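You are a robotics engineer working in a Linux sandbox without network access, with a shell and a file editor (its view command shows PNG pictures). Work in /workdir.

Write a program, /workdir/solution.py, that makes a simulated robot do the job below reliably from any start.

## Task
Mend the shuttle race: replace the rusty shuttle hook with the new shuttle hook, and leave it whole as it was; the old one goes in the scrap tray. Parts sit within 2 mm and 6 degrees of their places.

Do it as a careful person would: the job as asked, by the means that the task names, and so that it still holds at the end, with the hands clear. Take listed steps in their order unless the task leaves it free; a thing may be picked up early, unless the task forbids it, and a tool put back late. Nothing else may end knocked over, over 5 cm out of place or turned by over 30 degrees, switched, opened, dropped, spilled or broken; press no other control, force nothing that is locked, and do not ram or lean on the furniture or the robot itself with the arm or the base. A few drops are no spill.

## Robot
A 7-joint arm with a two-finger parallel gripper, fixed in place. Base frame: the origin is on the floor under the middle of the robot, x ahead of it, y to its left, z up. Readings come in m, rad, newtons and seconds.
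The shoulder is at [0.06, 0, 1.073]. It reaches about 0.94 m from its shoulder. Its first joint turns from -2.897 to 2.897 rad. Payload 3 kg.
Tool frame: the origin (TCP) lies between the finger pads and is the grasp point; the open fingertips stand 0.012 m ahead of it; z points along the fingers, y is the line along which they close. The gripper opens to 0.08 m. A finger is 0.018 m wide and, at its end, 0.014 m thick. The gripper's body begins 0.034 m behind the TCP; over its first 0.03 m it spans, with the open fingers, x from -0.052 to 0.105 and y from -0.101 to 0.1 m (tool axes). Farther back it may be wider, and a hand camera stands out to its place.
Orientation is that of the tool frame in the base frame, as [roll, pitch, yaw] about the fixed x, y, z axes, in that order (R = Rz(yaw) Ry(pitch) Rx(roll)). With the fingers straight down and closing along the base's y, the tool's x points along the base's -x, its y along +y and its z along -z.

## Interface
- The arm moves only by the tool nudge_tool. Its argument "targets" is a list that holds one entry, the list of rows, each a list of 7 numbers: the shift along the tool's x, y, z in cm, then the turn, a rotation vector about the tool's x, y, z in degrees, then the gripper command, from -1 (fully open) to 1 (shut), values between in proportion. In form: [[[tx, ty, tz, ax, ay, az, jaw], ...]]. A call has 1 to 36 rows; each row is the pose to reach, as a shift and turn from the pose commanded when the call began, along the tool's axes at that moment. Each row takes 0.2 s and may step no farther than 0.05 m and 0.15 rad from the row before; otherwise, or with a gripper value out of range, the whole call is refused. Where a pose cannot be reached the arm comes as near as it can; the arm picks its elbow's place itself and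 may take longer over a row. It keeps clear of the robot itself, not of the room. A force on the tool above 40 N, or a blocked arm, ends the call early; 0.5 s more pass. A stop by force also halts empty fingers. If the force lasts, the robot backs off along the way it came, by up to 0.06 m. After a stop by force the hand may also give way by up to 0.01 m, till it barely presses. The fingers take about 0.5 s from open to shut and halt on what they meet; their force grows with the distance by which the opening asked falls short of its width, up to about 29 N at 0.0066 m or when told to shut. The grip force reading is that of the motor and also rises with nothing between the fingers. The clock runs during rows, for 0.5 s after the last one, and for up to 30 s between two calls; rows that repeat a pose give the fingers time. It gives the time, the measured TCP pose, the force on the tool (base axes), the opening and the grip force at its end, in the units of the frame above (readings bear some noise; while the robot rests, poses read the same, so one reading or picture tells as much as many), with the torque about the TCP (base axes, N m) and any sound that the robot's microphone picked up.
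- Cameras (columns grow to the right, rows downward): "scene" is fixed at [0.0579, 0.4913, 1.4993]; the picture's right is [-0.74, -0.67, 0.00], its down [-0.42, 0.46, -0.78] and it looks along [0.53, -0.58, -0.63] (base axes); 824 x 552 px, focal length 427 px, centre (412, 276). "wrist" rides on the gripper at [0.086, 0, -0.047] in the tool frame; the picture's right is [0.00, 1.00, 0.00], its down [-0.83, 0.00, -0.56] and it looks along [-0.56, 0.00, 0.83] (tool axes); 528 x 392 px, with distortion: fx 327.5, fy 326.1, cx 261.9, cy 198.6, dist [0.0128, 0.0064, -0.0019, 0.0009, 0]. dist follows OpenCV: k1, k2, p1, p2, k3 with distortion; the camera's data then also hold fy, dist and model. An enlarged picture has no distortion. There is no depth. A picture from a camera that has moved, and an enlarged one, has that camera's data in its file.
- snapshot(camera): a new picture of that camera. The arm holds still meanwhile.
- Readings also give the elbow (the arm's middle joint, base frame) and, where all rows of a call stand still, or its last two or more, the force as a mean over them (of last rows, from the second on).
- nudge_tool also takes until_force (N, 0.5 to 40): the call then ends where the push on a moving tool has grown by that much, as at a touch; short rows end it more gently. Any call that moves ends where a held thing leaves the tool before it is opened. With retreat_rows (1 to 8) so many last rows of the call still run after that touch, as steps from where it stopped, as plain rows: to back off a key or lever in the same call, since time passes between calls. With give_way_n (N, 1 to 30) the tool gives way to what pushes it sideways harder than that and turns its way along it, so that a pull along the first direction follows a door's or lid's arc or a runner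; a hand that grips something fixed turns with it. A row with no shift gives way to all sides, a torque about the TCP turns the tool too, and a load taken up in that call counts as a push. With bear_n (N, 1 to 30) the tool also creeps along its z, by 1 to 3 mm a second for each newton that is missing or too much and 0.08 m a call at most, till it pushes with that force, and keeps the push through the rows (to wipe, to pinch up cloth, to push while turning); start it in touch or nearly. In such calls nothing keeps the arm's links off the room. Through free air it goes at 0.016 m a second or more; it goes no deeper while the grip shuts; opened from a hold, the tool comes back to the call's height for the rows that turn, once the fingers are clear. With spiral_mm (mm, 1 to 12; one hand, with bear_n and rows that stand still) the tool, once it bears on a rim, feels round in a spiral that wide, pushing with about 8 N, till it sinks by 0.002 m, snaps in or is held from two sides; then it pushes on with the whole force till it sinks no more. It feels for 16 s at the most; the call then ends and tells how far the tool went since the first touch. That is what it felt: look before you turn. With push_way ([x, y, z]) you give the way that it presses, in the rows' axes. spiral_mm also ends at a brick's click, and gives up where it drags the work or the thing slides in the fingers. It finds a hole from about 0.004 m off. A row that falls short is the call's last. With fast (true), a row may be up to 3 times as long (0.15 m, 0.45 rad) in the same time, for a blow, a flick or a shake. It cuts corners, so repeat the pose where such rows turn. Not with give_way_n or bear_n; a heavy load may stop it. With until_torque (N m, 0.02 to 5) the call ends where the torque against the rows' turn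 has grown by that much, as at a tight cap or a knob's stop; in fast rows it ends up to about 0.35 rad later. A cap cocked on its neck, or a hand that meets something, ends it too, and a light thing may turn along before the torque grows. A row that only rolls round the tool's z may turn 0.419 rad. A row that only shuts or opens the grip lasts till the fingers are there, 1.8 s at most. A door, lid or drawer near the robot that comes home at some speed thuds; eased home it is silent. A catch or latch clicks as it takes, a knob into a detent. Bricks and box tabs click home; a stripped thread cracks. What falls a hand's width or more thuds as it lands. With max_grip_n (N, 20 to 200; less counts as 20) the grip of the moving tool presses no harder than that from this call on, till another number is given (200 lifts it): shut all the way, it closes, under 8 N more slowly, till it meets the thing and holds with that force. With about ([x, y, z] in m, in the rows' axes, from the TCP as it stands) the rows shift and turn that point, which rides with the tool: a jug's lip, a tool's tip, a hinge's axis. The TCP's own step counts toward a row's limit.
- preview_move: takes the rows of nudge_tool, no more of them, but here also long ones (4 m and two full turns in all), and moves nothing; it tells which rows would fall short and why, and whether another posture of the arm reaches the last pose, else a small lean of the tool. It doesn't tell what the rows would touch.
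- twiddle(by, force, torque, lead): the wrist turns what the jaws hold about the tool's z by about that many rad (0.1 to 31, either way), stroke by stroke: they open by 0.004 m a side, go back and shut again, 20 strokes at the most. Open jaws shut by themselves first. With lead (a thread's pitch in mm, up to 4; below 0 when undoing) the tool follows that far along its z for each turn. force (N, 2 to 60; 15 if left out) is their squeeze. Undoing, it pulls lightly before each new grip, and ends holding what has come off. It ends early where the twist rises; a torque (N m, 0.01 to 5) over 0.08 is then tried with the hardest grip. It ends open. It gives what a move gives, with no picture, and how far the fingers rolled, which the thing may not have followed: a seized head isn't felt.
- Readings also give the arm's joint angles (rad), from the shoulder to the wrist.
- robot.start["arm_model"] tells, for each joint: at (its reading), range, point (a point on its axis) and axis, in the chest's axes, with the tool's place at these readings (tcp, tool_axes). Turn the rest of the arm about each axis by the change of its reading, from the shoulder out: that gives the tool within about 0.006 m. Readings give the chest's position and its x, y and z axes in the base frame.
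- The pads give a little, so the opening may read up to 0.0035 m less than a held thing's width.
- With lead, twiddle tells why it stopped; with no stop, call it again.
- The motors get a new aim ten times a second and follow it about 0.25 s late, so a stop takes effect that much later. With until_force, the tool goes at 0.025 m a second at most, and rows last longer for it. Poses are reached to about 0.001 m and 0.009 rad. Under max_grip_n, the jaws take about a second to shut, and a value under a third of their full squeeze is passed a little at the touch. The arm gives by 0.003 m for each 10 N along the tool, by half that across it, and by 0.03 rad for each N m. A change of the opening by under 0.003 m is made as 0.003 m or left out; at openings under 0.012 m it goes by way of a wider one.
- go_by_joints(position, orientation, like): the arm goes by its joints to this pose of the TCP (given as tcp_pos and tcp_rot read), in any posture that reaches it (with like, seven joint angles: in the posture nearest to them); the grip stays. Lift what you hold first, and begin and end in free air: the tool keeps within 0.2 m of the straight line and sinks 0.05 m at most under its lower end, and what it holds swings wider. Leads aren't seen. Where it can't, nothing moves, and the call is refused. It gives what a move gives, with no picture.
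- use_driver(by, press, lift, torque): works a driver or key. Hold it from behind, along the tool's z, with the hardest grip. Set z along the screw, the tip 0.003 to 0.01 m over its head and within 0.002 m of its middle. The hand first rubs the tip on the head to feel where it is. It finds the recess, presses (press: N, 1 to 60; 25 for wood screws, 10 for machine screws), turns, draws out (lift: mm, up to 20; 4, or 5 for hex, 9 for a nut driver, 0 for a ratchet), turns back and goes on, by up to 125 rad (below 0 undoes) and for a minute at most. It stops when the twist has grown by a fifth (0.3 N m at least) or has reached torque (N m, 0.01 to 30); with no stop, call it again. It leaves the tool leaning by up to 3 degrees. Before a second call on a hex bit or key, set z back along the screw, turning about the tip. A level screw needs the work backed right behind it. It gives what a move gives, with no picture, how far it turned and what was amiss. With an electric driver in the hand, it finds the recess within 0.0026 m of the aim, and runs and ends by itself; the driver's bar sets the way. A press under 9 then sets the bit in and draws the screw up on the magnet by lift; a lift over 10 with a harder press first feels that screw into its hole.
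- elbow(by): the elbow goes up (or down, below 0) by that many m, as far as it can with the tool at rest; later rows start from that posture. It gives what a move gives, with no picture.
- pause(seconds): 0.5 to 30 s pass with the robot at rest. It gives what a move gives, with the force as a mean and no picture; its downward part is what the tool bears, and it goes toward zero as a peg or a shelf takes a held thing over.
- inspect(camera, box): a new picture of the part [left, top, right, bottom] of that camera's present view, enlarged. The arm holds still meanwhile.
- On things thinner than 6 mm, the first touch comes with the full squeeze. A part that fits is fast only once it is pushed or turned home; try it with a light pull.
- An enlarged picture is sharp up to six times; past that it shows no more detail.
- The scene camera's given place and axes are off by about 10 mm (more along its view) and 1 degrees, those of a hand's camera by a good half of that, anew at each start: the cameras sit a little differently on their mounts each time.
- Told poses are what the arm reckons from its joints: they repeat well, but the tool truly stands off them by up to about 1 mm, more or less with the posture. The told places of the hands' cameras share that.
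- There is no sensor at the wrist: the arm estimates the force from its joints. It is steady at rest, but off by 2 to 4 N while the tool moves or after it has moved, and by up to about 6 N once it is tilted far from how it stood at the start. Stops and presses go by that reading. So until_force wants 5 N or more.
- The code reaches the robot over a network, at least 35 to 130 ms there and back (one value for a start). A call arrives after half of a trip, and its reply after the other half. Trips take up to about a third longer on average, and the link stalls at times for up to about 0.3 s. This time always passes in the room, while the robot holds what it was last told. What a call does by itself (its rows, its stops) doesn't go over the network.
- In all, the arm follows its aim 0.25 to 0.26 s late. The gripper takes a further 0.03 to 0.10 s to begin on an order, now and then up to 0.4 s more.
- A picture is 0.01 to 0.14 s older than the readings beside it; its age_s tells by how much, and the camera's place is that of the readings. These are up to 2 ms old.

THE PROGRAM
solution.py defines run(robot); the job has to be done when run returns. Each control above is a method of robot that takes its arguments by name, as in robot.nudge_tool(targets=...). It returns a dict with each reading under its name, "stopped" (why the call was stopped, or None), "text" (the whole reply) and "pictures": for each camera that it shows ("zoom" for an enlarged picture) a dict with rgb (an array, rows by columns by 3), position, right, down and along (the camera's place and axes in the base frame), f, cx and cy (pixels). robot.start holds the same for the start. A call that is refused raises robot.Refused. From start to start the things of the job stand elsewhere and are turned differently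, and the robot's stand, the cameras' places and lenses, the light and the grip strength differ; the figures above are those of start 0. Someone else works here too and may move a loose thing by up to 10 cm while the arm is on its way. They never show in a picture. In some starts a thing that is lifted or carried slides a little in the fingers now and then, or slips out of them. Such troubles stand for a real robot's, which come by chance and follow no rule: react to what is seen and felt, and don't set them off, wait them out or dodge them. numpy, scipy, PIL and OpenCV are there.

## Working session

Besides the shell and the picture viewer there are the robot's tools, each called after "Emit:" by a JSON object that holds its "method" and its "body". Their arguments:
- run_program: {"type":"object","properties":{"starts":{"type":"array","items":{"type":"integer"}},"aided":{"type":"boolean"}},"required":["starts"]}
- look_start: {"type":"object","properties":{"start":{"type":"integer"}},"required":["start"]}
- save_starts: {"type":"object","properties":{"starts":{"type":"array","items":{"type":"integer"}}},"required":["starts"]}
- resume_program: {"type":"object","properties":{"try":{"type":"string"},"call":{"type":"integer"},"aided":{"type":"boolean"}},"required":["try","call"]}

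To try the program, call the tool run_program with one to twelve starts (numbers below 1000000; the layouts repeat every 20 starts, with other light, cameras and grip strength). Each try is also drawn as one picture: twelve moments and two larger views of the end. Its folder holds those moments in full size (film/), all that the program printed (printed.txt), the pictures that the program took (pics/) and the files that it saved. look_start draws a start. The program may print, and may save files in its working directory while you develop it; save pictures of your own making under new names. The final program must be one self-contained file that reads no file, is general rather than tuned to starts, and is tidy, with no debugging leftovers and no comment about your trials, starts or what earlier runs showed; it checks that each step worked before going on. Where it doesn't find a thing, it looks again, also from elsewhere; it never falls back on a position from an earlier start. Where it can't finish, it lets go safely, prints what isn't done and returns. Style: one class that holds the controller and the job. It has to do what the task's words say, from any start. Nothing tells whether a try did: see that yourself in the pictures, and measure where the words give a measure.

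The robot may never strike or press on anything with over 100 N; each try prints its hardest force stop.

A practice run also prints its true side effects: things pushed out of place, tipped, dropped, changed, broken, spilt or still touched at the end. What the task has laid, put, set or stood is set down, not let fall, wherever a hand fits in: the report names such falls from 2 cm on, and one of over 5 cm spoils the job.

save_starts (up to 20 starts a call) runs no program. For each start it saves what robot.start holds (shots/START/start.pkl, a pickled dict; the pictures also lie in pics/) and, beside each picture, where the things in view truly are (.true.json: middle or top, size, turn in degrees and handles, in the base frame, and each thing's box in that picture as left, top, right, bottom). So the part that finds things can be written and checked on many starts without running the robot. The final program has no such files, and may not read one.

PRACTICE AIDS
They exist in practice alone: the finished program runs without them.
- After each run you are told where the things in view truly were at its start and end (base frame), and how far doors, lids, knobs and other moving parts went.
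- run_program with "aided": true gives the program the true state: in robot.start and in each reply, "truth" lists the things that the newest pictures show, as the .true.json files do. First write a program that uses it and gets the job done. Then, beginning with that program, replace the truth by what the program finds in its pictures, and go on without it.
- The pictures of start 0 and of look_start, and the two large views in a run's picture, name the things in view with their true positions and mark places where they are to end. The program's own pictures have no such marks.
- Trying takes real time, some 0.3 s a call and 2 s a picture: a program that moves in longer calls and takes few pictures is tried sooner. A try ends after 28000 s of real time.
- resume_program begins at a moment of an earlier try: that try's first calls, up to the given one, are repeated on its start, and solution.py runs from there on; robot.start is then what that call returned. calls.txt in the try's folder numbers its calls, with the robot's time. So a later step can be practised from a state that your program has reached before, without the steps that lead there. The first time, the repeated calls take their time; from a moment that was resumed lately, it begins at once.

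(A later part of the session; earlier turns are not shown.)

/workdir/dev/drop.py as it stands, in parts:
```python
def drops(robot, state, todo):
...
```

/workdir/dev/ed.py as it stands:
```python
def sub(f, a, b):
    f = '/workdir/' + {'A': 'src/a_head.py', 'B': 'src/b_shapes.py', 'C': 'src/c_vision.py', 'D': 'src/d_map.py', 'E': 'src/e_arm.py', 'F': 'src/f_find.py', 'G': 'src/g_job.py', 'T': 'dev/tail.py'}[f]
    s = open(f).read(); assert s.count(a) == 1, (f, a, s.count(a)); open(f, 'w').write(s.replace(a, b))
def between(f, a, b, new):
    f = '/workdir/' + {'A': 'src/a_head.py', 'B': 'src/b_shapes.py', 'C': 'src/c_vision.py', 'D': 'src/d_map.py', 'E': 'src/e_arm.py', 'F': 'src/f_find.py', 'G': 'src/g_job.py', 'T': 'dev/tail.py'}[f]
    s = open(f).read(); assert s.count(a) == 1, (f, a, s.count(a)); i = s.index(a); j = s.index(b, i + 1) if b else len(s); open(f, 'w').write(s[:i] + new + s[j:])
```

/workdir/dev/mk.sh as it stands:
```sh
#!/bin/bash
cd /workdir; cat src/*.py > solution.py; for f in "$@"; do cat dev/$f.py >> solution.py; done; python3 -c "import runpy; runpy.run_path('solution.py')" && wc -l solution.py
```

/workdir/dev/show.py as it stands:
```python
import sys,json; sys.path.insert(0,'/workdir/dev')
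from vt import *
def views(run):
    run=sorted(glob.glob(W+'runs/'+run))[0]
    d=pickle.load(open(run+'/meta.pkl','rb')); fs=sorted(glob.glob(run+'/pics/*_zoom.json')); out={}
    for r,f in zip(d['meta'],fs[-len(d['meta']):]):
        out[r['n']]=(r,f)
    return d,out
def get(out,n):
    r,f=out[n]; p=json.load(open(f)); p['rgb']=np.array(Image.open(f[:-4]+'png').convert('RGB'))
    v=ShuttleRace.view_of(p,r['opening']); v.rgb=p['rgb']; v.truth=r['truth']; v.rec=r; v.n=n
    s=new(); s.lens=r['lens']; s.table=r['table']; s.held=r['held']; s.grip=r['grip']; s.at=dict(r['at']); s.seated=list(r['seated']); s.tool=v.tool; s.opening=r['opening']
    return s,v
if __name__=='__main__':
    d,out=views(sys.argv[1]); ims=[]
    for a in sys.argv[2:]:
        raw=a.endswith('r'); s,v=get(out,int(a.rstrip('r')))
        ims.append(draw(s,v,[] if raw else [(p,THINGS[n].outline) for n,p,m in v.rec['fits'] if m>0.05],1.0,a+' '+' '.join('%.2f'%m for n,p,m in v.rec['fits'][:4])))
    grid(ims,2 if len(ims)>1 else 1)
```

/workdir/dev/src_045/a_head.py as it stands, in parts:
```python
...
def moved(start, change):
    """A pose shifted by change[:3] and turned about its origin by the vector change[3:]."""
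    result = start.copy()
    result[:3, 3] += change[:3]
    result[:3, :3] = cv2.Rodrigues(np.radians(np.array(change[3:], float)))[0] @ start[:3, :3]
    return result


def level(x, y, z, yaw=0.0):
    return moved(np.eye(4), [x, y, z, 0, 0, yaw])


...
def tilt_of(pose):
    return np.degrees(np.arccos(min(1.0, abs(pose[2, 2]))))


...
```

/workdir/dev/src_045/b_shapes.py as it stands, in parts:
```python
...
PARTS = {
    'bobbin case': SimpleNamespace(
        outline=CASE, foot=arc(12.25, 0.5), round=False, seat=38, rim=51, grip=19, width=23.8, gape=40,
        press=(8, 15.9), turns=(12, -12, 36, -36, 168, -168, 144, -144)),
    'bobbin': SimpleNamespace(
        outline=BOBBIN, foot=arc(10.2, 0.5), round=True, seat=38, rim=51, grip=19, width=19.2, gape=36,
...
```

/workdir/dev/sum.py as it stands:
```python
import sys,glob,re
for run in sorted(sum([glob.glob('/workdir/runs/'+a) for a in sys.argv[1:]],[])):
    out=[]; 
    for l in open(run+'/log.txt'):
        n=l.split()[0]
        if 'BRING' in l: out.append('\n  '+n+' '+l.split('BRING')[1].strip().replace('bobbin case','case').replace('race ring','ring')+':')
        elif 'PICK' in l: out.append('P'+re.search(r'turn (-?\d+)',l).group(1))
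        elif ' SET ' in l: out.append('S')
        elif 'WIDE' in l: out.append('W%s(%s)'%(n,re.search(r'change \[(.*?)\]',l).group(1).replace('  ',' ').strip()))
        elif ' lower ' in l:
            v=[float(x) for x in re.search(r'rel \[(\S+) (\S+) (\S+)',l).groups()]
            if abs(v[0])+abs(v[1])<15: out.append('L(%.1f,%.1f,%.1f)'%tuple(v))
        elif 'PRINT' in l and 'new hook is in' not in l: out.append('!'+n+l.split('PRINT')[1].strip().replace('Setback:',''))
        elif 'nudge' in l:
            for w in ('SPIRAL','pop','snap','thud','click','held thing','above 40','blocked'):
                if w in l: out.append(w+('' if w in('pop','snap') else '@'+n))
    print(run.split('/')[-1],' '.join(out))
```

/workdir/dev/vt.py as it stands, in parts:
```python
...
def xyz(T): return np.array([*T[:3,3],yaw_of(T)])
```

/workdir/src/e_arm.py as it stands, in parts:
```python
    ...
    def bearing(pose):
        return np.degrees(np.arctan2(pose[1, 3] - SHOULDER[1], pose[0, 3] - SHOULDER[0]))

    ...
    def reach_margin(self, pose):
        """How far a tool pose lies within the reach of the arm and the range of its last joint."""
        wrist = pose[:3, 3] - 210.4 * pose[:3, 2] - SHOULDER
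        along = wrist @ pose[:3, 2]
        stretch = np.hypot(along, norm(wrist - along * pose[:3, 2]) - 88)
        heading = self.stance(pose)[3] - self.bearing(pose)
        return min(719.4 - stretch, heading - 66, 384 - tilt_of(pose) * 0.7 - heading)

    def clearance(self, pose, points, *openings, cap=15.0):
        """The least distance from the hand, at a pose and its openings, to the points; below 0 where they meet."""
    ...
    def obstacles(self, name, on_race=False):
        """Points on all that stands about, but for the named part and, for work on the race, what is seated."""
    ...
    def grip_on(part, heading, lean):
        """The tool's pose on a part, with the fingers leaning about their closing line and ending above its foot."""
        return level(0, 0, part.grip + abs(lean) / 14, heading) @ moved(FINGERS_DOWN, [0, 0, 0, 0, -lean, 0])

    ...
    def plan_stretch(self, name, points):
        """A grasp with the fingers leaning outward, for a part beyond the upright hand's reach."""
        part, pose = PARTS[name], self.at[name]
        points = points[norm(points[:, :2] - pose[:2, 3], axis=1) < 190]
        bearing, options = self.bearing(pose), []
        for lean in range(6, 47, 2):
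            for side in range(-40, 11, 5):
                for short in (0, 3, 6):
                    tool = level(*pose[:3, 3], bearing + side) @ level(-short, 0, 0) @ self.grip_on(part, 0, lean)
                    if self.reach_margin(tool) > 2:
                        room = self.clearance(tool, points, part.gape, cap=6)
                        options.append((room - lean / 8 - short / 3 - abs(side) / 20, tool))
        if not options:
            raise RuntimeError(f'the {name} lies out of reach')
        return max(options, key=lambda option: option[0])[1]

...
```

View /workdir/dev/a.png

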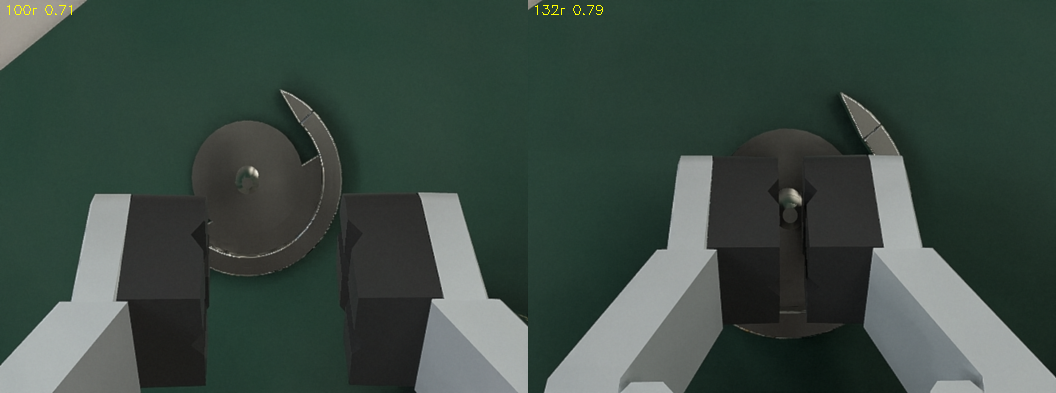

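```bash
cd /workdir/dev; cat > q.py <<'E'
from show import *
d,out=views('046_start220'); s,v=get(out,100); s.tall=d['tall']; s.mat=d['mat']
name='new hook'; s.at[name]=level(787,527.7,777,152); s.table=777
pts=s.obstacles(name); part=PARTS[name]; pose=s.at[name]; b=s.bearing(pose)
pts = pts[norm(pts[:, :2] - pose[:2, 3], axis=1) < 190]
res=[]
for lean,side,short,roll,up in product(range(20,51,2),range(-40,41,5),(0,3),(-8,-4,0,4,8),(0,2)):
    t=level(*pose[:3,3],b+side)@level(-short,0,up)@moved(s.grip_on(part,0,lean),[0,0,0,roll,0,0])
    if s.reach_margin(t)>2: res.append((s.clearance(t,pts,18,cap=8),lean,side,short,roll,up,s.reach_margin(t)))
res=np.array(res)
for roll in (-8,-4,0,4,8):
  for up in (0,2):
    r=res[(res[:,4]==roll)&(res[:,5]==up)]; print(r[r[:,0].argmax()])
print([ (s.reach_margin(level(*pose[:3,3],b)@level(-3,0,0)@s.grip_on(part,0,l)).round(1)) for l in range(20,60,4)])
E
python3 q.py
```

```text
[ -2.74  50.   -25.     3.    -8.     0.     3.48]
[ -2.02  40.   -10.     3.    -8.     2.     2.66]
[ -2.47  46.   -25.     3.    -4.     0.     2.55]
[ -0.74  48.   -25.     0.    -4.     2.     2.08]
[ -1.45  44.   -25.     3.     0.     0.     3.22]
[ -0.58  38.   -15.     3.     0.     2.     2.19]
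[-1.81 36.   -5.    3.    4.    0.    2.02]
[ -0.39  40.   -25.     3.     4.     2.     2.4 ]
[ -1.83  36.   -15.     3.     8.     0.     2.45]
[ -0.23  36.   -15.     3.     8.     2.     2.89]
[np.float64(-29.1), np.float64(-19.6), np.float64(-11.2), np.float64(-4.1), np.float64(-1.2), np.float64(-4.0), np.float64(-6.8), np.float64(-9.6), np.float64(-12.4), np.float64(-15.2)]
```

```bash
cd /workdir; awk '$1>=146 && $1<=164' runs/046_start216/log.txt | grep -v "spot.* \(40\|55\|10\|15\) \[" | cut -c1-170 | head -24; echo; awk '$1>=100 && $1<=201' runs/046_start209/log.txt | grep  "hold\|lower\|PICK\|held th\|new hook 20" | cut -c1-190
```

```text
146 179.4   look [165.9 776.4 877.6 y-6.5 t0.1]
146 179.4  spot 146 block 20 [165.5 776.5 777.3 y83.5 t0.0] m 0.84 rel [-0.1 0.3 0.4 y0.1 t0.0] TRUE [165.0 776.0 777.0 y83.0 t0]
146 179.4  spot 146 new hook 20 [167.0 776.2 813.3 y84.0 t0.0] m 0.81 rel [-0.2 -1.5 36.1 y0.5 t0.0] TRUE [166.2 775.6 813.0 y84.0 t0]
146 179.4 BRING race ring race
147 181.9    nudge 6 [ 67.95 128.31  15.91  -0.13  -0.06  30.18   0.55]  -> [217.8 640.8 861.1] F [-1.5, 2.7, -1.0] w 17.7  
148 181.9   look [218.4 641.3 861.2 y-36.8 t0.2]
148 181.9  spot 148 race ring 20 [219.4 641.9 777.0 y83.3 t0.0] m 0.86  TRUE [219.0 641.0 777.0 y82.0 t0]
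148 181.9 PICK race ring [219.4 641.9 790.5 y-36.7 t0.0] turn -30 room 10.6 reach 136.7
149 183.6    nudge 2 [ 0.    0.    0.    0.    0.    0.   -0.85]  -> [217.3 641.4 861. ] F [-0.7, 2.3, -1.2] w 74.1  
150 184.9    nudge 4 [ 1.1  -1.03 54.54  0.02  0.15 -0.1  -0.85]  -> [219.2 641.2 806.2] F [0.3, 0.7, -0.2] w 74.1  
151 186.3    nudge 4 [-0.66 -0.03 15.74  0.02  0.15 -0.1  -0.85] feel -> [218.4 641.6 790.6] F [0.7, 0.5, 1.1] w 74.1  
152 189.3    nudge 2 [0. 0. 0. 0. 0. 0. 1.]  -> [218.2 641.8 790.4] F [0.2, -0.5, 0.2] w 0.0  
153 190.7    nudge 2 [ 0.    0.    0.    0.    0.    0.   -0.85]  -> [218.2 641.8 790.4] F [0.2, -0.4, 0.2] w 74.1  
153 190.7 PRINT Setback: the fingers missed the race ring.
153 190.7 RECOVER race ring
154 192.8    nudge 8 [  0.36   0.11 -71.19   0.    -0.    -0.    -0.85]  -> [218.6 641.5 862.3] F [0.4, 1.8, -1.9] w 74.1  
155 194.0    nudge 2 [ 0.  0.  0.  0.  0.  0. -1.]  -> [218.4 641.6 861.8] F [-0.6, 1.4, -1.3] w 80.1  
156 196.8    nudge 11 [ -26.91  -65.27 -226.86   -0.01   -0.2    62.81   -1.  ]  -> [ 235.5  710.1 1088.1] F [2.1, 0.9, -1.0] w 80.1  
157 196.8   look [235.9 710.0 1088.5 y-99.5 t0.2]
157 196.8  spot 157 block 240 [164.4 776.4 776.6 y83.4 t0.0] m 0.73 rel [-0.2 1.1 -0.7 y-0.1 t0.0] TRUE [165.0 776.0 777.0 y83.0 t0]
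158 199.1    nudge 6 [123.88 129.54  -0.24   0.08   0.21  -0.28  -1.  ]  -> [  87.1  608.3 1088.5] F [1.1, 2.6, -0.5] w 80.1  
159 199.1   look [87.5 608.8 1088.8 y-98.9 t0.2]
159 199.1  spot 159 block 240 [164.2 777.2 776.5 y83.5 t0.0] m 0.79 rel [0.5 1.4 -0.8 y0.0 t0.0] TRUE [165.0 776.0 777.0 y83.0 t0]
159 199.1  spot 157 tray 240 [181.6 756.8 776.5 y15.5 t0.0] m 0.00  TRUE [115.0 612.0 777.0 y-166.0 t0]

103 123.0  hold 103  new hook grip [-0.33 -0.04 19.36] change [ 0.44 -0.04  0.4 ] [-0.   -0.02 -0.22] m 0.81 [213.1 653.7 777.3 y177.0 t0.0] TRUE [213.2 653.2 777.0 y177.0 t0]
105 126.0    nudge 9 [  0.21  -0.03 -52.56   0.     0.     0.     1.  ]  -> [212.5 653.9 828.1] F [0.5, -1.0, -0.6] w 0.0 stopped in row 4: the held thing left the tool; the commanded pose i
115 148.3  spot 115 new hook 20 [213.4 670.4 777.7 y178.7 t0.0] m 0.79  TRUE [213.1 670.2 777.0 y179.0 t0]
115 148.3 PICK new hook [213.4 670.4 796.7 y68.7 t0.0] turn -20 room 15.0 reach 32.4
120 154.3  hold 120  new hook grip [ 0.2  -0.16 19.06] change [ 0.29 -0.16  0.32] [ 0.   -0.01  0.51] m 0.79 [213.1 670.8 777.4 y178.2 t0.0] TRUE [213.1 670.2 777.0 y179.0 t0]
122 158.1    nudge 9 [ -0.11   0.3  -53.3    0.     0.     0.     1.  ]  -> [213.1 671.5 852. ] F [0.1, -0.3, -0.7] w 0.0 stopped in row 8: the held thing left the tool; the commanded pose i
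131 175.6  spot 131 new hook 20 [226.1 696.4 777.6 y175.8 t0.0] m 0.75  TRUE [226.3 698.2 777.0 y176.0 t0]
131 175.6 PICK new hook [226.1 696.4 796.6 y-54.2 t0.0] turn -140 room 15.0 reach 88.1
136 182.2  hold 136  new hook grip [-0.33 -0.14 18.99] change [ 0.19 -0.14 -0.02] [-0.   -0.02  0.42] m 0.79 [226.0 696.1 777.6 y175.4 t0.0] TRUE [225.3 698.2 777.0 y176.0 t1]
140 189.2  hold 140  new hook grip [-0.53 -0.08 19.33] change [-0.2   0.05  0.35] [-0.    0.06 -1.56] m 0.57 [178.4 779.1 839.6 y113.6 t0.1] TRUE [179.8 780.8 838.0 y116.0 t2]
142 190.9  hold 142 WIDE 0.55 new hook grip [-0.66 -0.11 19.41] change [-0.13 -0.02  0.08] [-0.   -0.16 -0.01] m 0.60 [180.1 780.5 821.3 y111.6 t0.2] TRUE [180.8 781.7 820.0 y114.0 t2]
144 191.8  hold 144  new hook grip [-0.73 -0.12 19.41] change [-0.06 -0.01 -0.  ] [-0.   -0.12  0.19] m 0.58 [178.7 780.7 821.1 y111.4 t0.3] TRUE [179.8 782.7 820.0 y114.0 t2]
146 192.6  hold 146  new hook grip [-0.8  -0.12 19.43] change [-0.08 -0.    0.02] [-0.   -0.11 -0.25] m 0.57 [179.2 780.8 821.1 y111.6 t0.4] TRUE [179.8 781.7 820.0 y114.0 t2]
147 194.7  lower new hook False rel [0.4 -1.1 4.8 y-0.1 t0.3]
150 197.2  hold 150 WIDE 0.55 new hook grip [-1.92 -0.14 19.83] change [-1.12 -0.01  0.4 ] [-0.14 -1.78  0.63] m 0.65 [179.2 781.4 838.7 y111.0 t2.1] TRUE [179.8 781.7 838.0 y114.0 t2]
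152 198.9  hold 152  new hook grip [-1.93 -0.21 19.85] change [-0.01 -0.07  0.02] [ 0.   -0.01  0.04] m 0.62 [178.6 780.4 821.1 y111.6 t0.2] TRUE [178.8 781.8 821.0 y115.0 t1]
154 199.8  hold 154  new hook grip [-1.98 -0.2  19.87] change [-0.05  0.01  0.02] [ 0.   -0.03  0.05] m 0.61 [180.3 780.2 820.5 y111.5 t0.2] TRUE [180.8 780.8 820.0 y115.0 t1]
156 200.6  hold 156  new hook grip [-1.97 -0.21 19.86] change [ 0.01 -0.01 -0.01] [ 0.   -0.02 -0.1 ] m 0.60 [180.2 780.1 820.4 y111.7 t0.2] TRUE [180.8 780.8 820.0 y115.0 t1]
158 203.3  lower new hook False rel [0.3 -0.2 4.1 y-0.2 t0.1]
161 205.8  hold 161  new hook grip [-1.95 -0.16 19.83] change [ 0.02  0.05 -0.04] [-0.   -0.14 -0.64] m 0.65 [179.2 779.9 839.8 y112.3 t0.0] TRUE [179.8 780.8 839.0 y115.0 t1]
163 207.5  hold 163  new hook grip [-1.89 -0.22 19.81] change [ 0.06 -0.05 -0.01] [-0.   -0.01  0.14] m 0.64 [179.3 781.2 821.0 y112.2 t0.0] TRUE [179.8 781.8 821.0 y115.0 t1]
164 209.4  lower new hook False rel [0.3 -1.2 4.3 y0.3 t0.1]
167 211.9  hold 167  new hook grip [-1.93 -0.1  19.77] change [-0.04  0.12 -0.05] [-0.   -0.36 -0.68] m 0.66 [177.9 781.3 839.1 y112.3 t0.4] TRUE [178.8 781.8 839.0 y116.0 t1]
169 213.6  hold 169  new hook grip [-1.91 -0.14 19.73] change [ 0.01 -0.04 -0.04] [-0.   -0.16 -0.19] m 0.61 [180.0 779.3 820.8 y112.0 t0.4] TRUE [180.8 779.8 821.0 y115.0 t1]
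171 214.4  hold 171  new hook grip [-1.94 -0.19 19.77] change [-0.03 -0.05  0.04] [ 0.   -0.   -0.02] m 0.63 [179.4 780.2 821.2 y112.1 t0.5] TRUE [179.8 780.8 821.0 y115.0 t1]
173 215.3  hold 173  new hook grip [-1.94 -0.18 19.77] change [ 0.01  0.01 -0.  ] [ 0.    0.01 -0.09] m 0.63 [179.5 780.2 821.0 y112.1 t0.5] TRUE [179.8 780.8 821.0 y115.0 t1]
175 217.9  lower new hook True rel [-0.6 0.4 0.0 y0.3 t0.4]
179 224.6  spot 179 new hook 20 [179.7 779.2 813.5 y115.5 t0.0] m 0.81 rel [-0.1 0.1 35.9 y4.0 t0.0] TRUE [178.8 780.8 813.0 y115.0 t0]
181 227.9  spot 181 new hook 20 [179.3 780.3 813.2 y115.2 t0.0] m 0.78 rel [0.8 -0.3 36.6 y3.8 t0.0] TRUE [178.8 780.8 813.0 y115.0 t0]
181 227.9 PICK new hook [179.3 780.3 832.2 y45.2 t0.0] turn 20 room 15.0 reach 17.2
185 232.6  hold 185  new hook grip [ 0.29 -0.07 18.63] change [ 0.54 -0.07 -0.68] [ 0.   -0.   -1.35] m 0.74 [180.3 780.1 813.8 y116.6 t0.0] TRUE [179.8 779.8 813.0 y116.0 t1]
189 236.3  hold 189  new hook grip [ 0.42 -0.06 18.57] change [ 0.13  0.01 -0.06] [0.   0.29 0.13] m 0.71 [179.7 779.4 839.4 y111.3 t0.2] TRUE [178.9 779.5 839.0 y111.0 t1]
191 238.0  hold 191  new hook grip [ 0.51 -0.04 18.44] change [ 0.1   0.02 -0.13] [ 0.   -0.21  0.14] m 0.71 [180.6 781.0 821.3 y111.2 t0.1] TRUE [179.9 780.5 820.0 y111.0 t1]
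193 238.8  hold 193  new hook grip [ 0.57 -0.05 18.42] change [ 0.05 -0.   -0.02] [ 0.    0.05 -0.05] m 0.73 [180.8 781.0 821.6 y111.3 t0.4] TRUE [179.9 780.5 821.0 y111.0 t1]
195 239.6  hold 195  new hook grip [ 0.59 -0.04 18.4 ] change [ 0.02  0.01 -0.03] [ 0.    0.01 -0.01] m 0.72 [180.5 779.6 821.2 y111.3 t0.4] TRUE [179.9 779.5 820.0 y111.0 t1]
197 242.4  lower new hook True rel [0.7 -0.3 0.3 y-0.2 t0.4]
201 245.9  spot 201 new hook 20 [179.8 780.5 813.5 y111.2 t0.0] m 0.84 rel [0.3 -0.2 36.1 y-0.2 t0.0] TRUE [178.9 780.5 813.0 y111.0 t0]
```

```bash
cd /workdir/dev; python3 - <<'E'
from ed import *
sub('E', """        for lean in range(6, 47, 2):
            for side in range(-40, 11, 5):
                for short in (0, 3, 6):
                    tool = level(*pose[:3, 3], bearing + side) @ level(-short, 0, 0) @ self.grip_on(part, 0, lean)
                    if self.reach_margin(tool) > 2:
                        room = self.clearance(tool, points, part.gape, cap=6)
                        options.append((room - lean / 8 - short / 3 - abs(side) / 20, tool))
""", """        for lean, side, short, high in product(range(6, 47, 2), range(-40, 11, 5), (0, 3, 6), (0, 2)):
            tool = level(*pose[:3, 3], bearing + side) @ level(-short, 0, high) @ self.grip_on(part, 0, lean)
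            if self.reach_margin(tool) > 2:
                room = self.clearance(tool, points, part.gape, cap=6)
                options.append((room + min(room, 0) - lean / 8 - short / 3 - high - abs(side) / 20, tool))
""")
E
cat > q.py <<'E'
from show import *
d,out=views('046_start220'); s,v=get(out,100); s.tall=d['tall']; s.mat=d['mat']
name='new hook'; s.at[name]=level(787,527.7,777,152); s.table=777
pts=s.obstacles(name); t=s.plan_stretch(name,pts); print(xyz(t), tilt_of(t), s.reach_margin(t), s.clearance(t,pts,18))
E
python3 q.py; ls ../runs/046_start210 ../runs/046_start218 | grep state | tr '\n' ' '
cat > e1.py <<'E'
def run(robot):
    drops(robot, '046_start218/state%d.pkl' % N, [('race ring', 'new hook', 2, 1), ('bobbin', 'block', 66, 0), ('bobbin', 'block', 0, -54), ('bobbin', 'block', -67, 10), ('bobbin', 'block', 40, -25), ('bobbin case', 'block', 0, -90), ('bobbin case', 'block', 90, 0)])
E
python3 sum.py 046_start218
```

```text
[781.03 527.08 799.14   5.97] 44.0 2.266546895039596 -0.22102641297490067
state101.pkl state120.pkl state150.pkl state173.pkl state200.pkl state41.pkl state61.pkl state81.pkl state100.pkl state118.pkl state146.pkl state167.pkl state193.pkl state41.pkl state61.pkl state81.pkl 046_start218 
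  23 case mat: P-12 pop W34(1.4 -0.06 3.47) S 
  41 bobbin mat: P18 S 
  61 ring mat: P30 pop S 
  81 rusty hook tray: P0 S 
  100 new hook race: P-10 L(0.4,-0.6,0.2) 
  118 ring race: P30 L(0.2,0.1,1.1) snap 
  146 bobbin race: P18 L(0.8,-0.2,-0.2) 
  167 case race: P-12 L(0.6,0.1,1.1) snap
```

```bash
cd /workdir; sed -i "s/state%d.pkl' % N/state81.pkl'/" dev/e1.py; dev/mk.sh tail res drop e1
```

```text
1299 solution.py
```

Emit:
{"method": "resume_program", "body": {"try": "046_start218", "call": 81, "aided": true}}

```text
start 218: the program ran to its end; ended at 420 s after 207 calls; force stops 0; side effects: none; picture: runs/047_start218/film.png
truly, at the start (base frame, m): race block middle [0.216, 0.69, 0.804], turned 61.0 degrees; new shuttle hook middle [0.276, 0.562, 0.784], turned 93.0 degrees; race ring middle [0.216, 0.69, 0.816], turned 61.0 degrees; bobbin case middle [0.205, 0.696, 0.823], turned 61.0 degrees; rusty shuttle hook middle [0.212, 0.692, 0.82], turned 61.0 degrees; race scrap top [0.16, 0.533, 0.781], turned 90.0 degrees; thread spool middle [-0.004, 0.518, 0.809], turned -9.0 degrees; thread spool middle [0.044, 0.566, 0.809], turned -88.0 degrees; thread spool middle [-0.004, 0.566, 0.809], turned -171.0 degrees; lid middle [-0.12, 0.515, 0.844], turned -90.0 degrees; thread spool middle [0.044, 0.614, 0.809], turned -136.0 degrees; thread spool middle [-0.004, 0.614, 0.809], turned -127.0 degrees; scrap tray middle [0.16, 0.533, 0.787], turned 90.0 degrees; spool rack middle [0.02, 0.59, 0.798], turned -90.0 degrees; thread spool middle [0.044, 0.662, 0.809], turned 18.0 degrees; thread spool middle [-0.004, 0.662, 0.809], turned 135.0 degrees
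truly, at the end (base frame, m): race block middle [0.216, 0.69, 0.804], turned 61.0 degrees; new shuttle hook middle [0.276, 0.562, 0.784], turned 93.0 degrees; green bobbin middle [0.174, 0.616, 0.783], turned 66.0 degrees; race ring middle [0.286, 0.623, 0.782], turned 76.0 degrees; bobbin case middle [0.247, 0.771, 0.785], turned 77.0 degrees; rusty shuttle hook middle [0.212, 0.692, 0.82], turned 61.0 degrees; race scrap top [0.16, 0.533, 0.781], turned 90.0 degrees; scrap tray middle [0.16, 0.533, 0.787], turned 90.0 degrees; thread spool middle [0.044, 0.614, 0.809], turned -136.0 degrees; thread spool middle [0.044, 0.566, 0.809], turned -88.0 degrees; leaflet middle [0.222, 1.071, 0.908], turned 87.0 degrees; spool rack middle [0.02, 0.59, 0.798], turned -90.0 degrees; button dish middle [-0.1, 0.76, 0.79], turned -90.0 degrees; button middle [-0.088, 0.657, 0.777], turned -34.0 degrees; button middle [-0.092, 0.621, 0.777], turned -76.0 degrees; button middle [-0.094, 0.587, 0.777], turned -87.0 degrees
Setback: the bobbin is not where it was.
```

```bash
cd /workdir; grep "DROP\|PICK\|PRINT\|SET" runs/047_start218/log.txt | cut -c1-150; grep -A3 "PRINT" runs/047_start218/log.txt | head; grep -B4 "PRINT" runs/047_start218/log.txt | cut -c1-170 | head -8
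```

```text
  0   0.0 DROPTEST race ring new hook 2 1
  2 101.9 PICK race ring [286.1 623.9 790.8 y-59.0 t0.0] turn 30 room 15.0 reach 139.3
 14 117.2 DROPPED race ring new hook 2 1 TRUE [280.0 563.0 777.0 y1.0 t0]
 21 126.6 PICK race ring [280.0 563.3 790.7 y-139.0 t0.0] turn -50 room 14.6 reach 86.4
 31 141.2 SET race ring [286.0 624.0 777.4 y76.1 t0.0] room 12.6 reach 140.9
 38 149.8 DROPOK
 38 149.8 DROPTEST bobbin block 66 0
 40 151.2 PICK bobbin [294.8 679.5 796.7 y-46.8 t0.0] turn -18 room 1.6 reach 85.0
 52 167.0 DROPPED bobbin block 66 0 TRUE [247.0 748.0 777.0 y61.0 t0]
 59 176.9 PRINT Setback: the bobbin is not where it was.
 69 194.4 DROPOK
 69 194.4 DROPTEST bobbin block 0 -54
 71 195.4 PICK bobbin [247.2 749.4 796.5 y61.2 t0.0] turn 90 room 3.6 reach 31.8
 83 211.3 DROPPED bobbin block 0 -54 TRUE [262.0 662.0 777.0 y61.0 t0]
 91 226.6 DROPOK
 91 226.6 DROPTEST bobbin block -67 10
 93 227.6 PICK bobbin [262.7 662.2 796.6 y-28.8 t0.0] turn -0 room 2.0 reach 111.3
104 242.7 DROPPED bobbin block -67 10 TRUE [173.0 636.0 777.0 y38.0 t0]
111 253.0 DROPOK
111 253.0 DROPTEST bobbin block 40 -25
113 254.0 PICK bobbin [172.7 635.8 796.6 y-118.7 t0.0] turn -90 room 3.6 reach 95.4
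124 269.1 DROPPED bobbin block 40 -25 TRUE [257.0 712.0 801.0 y37.0 t0]
131 279.0 PICK bobbin [256.3 712.2 820.6 y-154.6 t0.0] turn -126 room 4.7 reach 64.8
140 290.3 SET bobbin [174.0 616.0 777.4 y91.1 t0.0] room 14.4 reach 89.7
147 298.6 DROPOK
147 298.6 DROPTEST bobbin case block 0 -90
149 305.1 PICK bobbin case [166.7 760.1 796.0 y154.8 t0.0] turn 168 room 8.9 reach 6.8
160 326.4 DROPPED bobbin case block 0 -90 TRUE [294.0 645.2 787.0 y77.0 t0]
169 352.3 PICK bobbin case [294.6 645.9 805.3 y-25.0 t0.2] turn -12 room 7.2 reach 117.0
178 371.0 SET bobbin case [166.0 760.0 777.4 y76.2 t0.0] room 9.0 reach 36.5
185 379.3 DROPOK
185 379.3 DROPTEST bobbin case block 90 0
187 381.3 PICK bobbin case [166.0 760.4 796.0 y-25.0 t0.0] turn -12 room 8.2 reach 36.4
200 402.4 DROPPED bobbin case block 90 0 TRUE [259.0 768.2 777.0 y77.0 t0]
207 419.5 DROPOK
 59 176.9 PRINT Setback: the bobbin is not where it was.
 59 176.9 RECOVER bobbin
 60 178.8    nudge 5 [ -0.1  -0.1 -45.   -0.    0.   -0.   -1. ]  -> [238.1 727.5 910.8] F [0.6, 1.5, -0.8] w 79.9  
 61 181.6    nudge 11 [ 242.83  -55.34 -179.5    -0.12    0.21  -16.12   -1.  ]  -> [ 169.1  487.9 1090. ] F [-1.0, 1.5, -1.0] w 79.9  
 58 176.9    nudge 9 [-110.55  -14.37  222.08   -0.28   -0.35   16.24   -1.  ]  -> [238.3 728.2 866.4] F [-1.4, 1.2, -1.8] w 79.9  
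 59 176.9   look [238.3 728.1 865.9 y-118.9 t0.2]
 59 176.9  spot 59 bobbin 20 [230.0 721.5 801.4 y61.2 t0.0] m 0.29  TRUE [247.0 748.0 777.0 y61.0 t0]
 59 176.9  tipped 59 bobbin 20 [246.7 748.0 777.4 y60.9 t2.8] m 0.63 TRUE [247.0 748.0 777.0 y61.0 t0]
 59 176.9 PRINT Setback: the bobbin is not where it was.
```

```bash
cd /workdir; dev/mk.sh tail
```

```text
1257 solution.py
```

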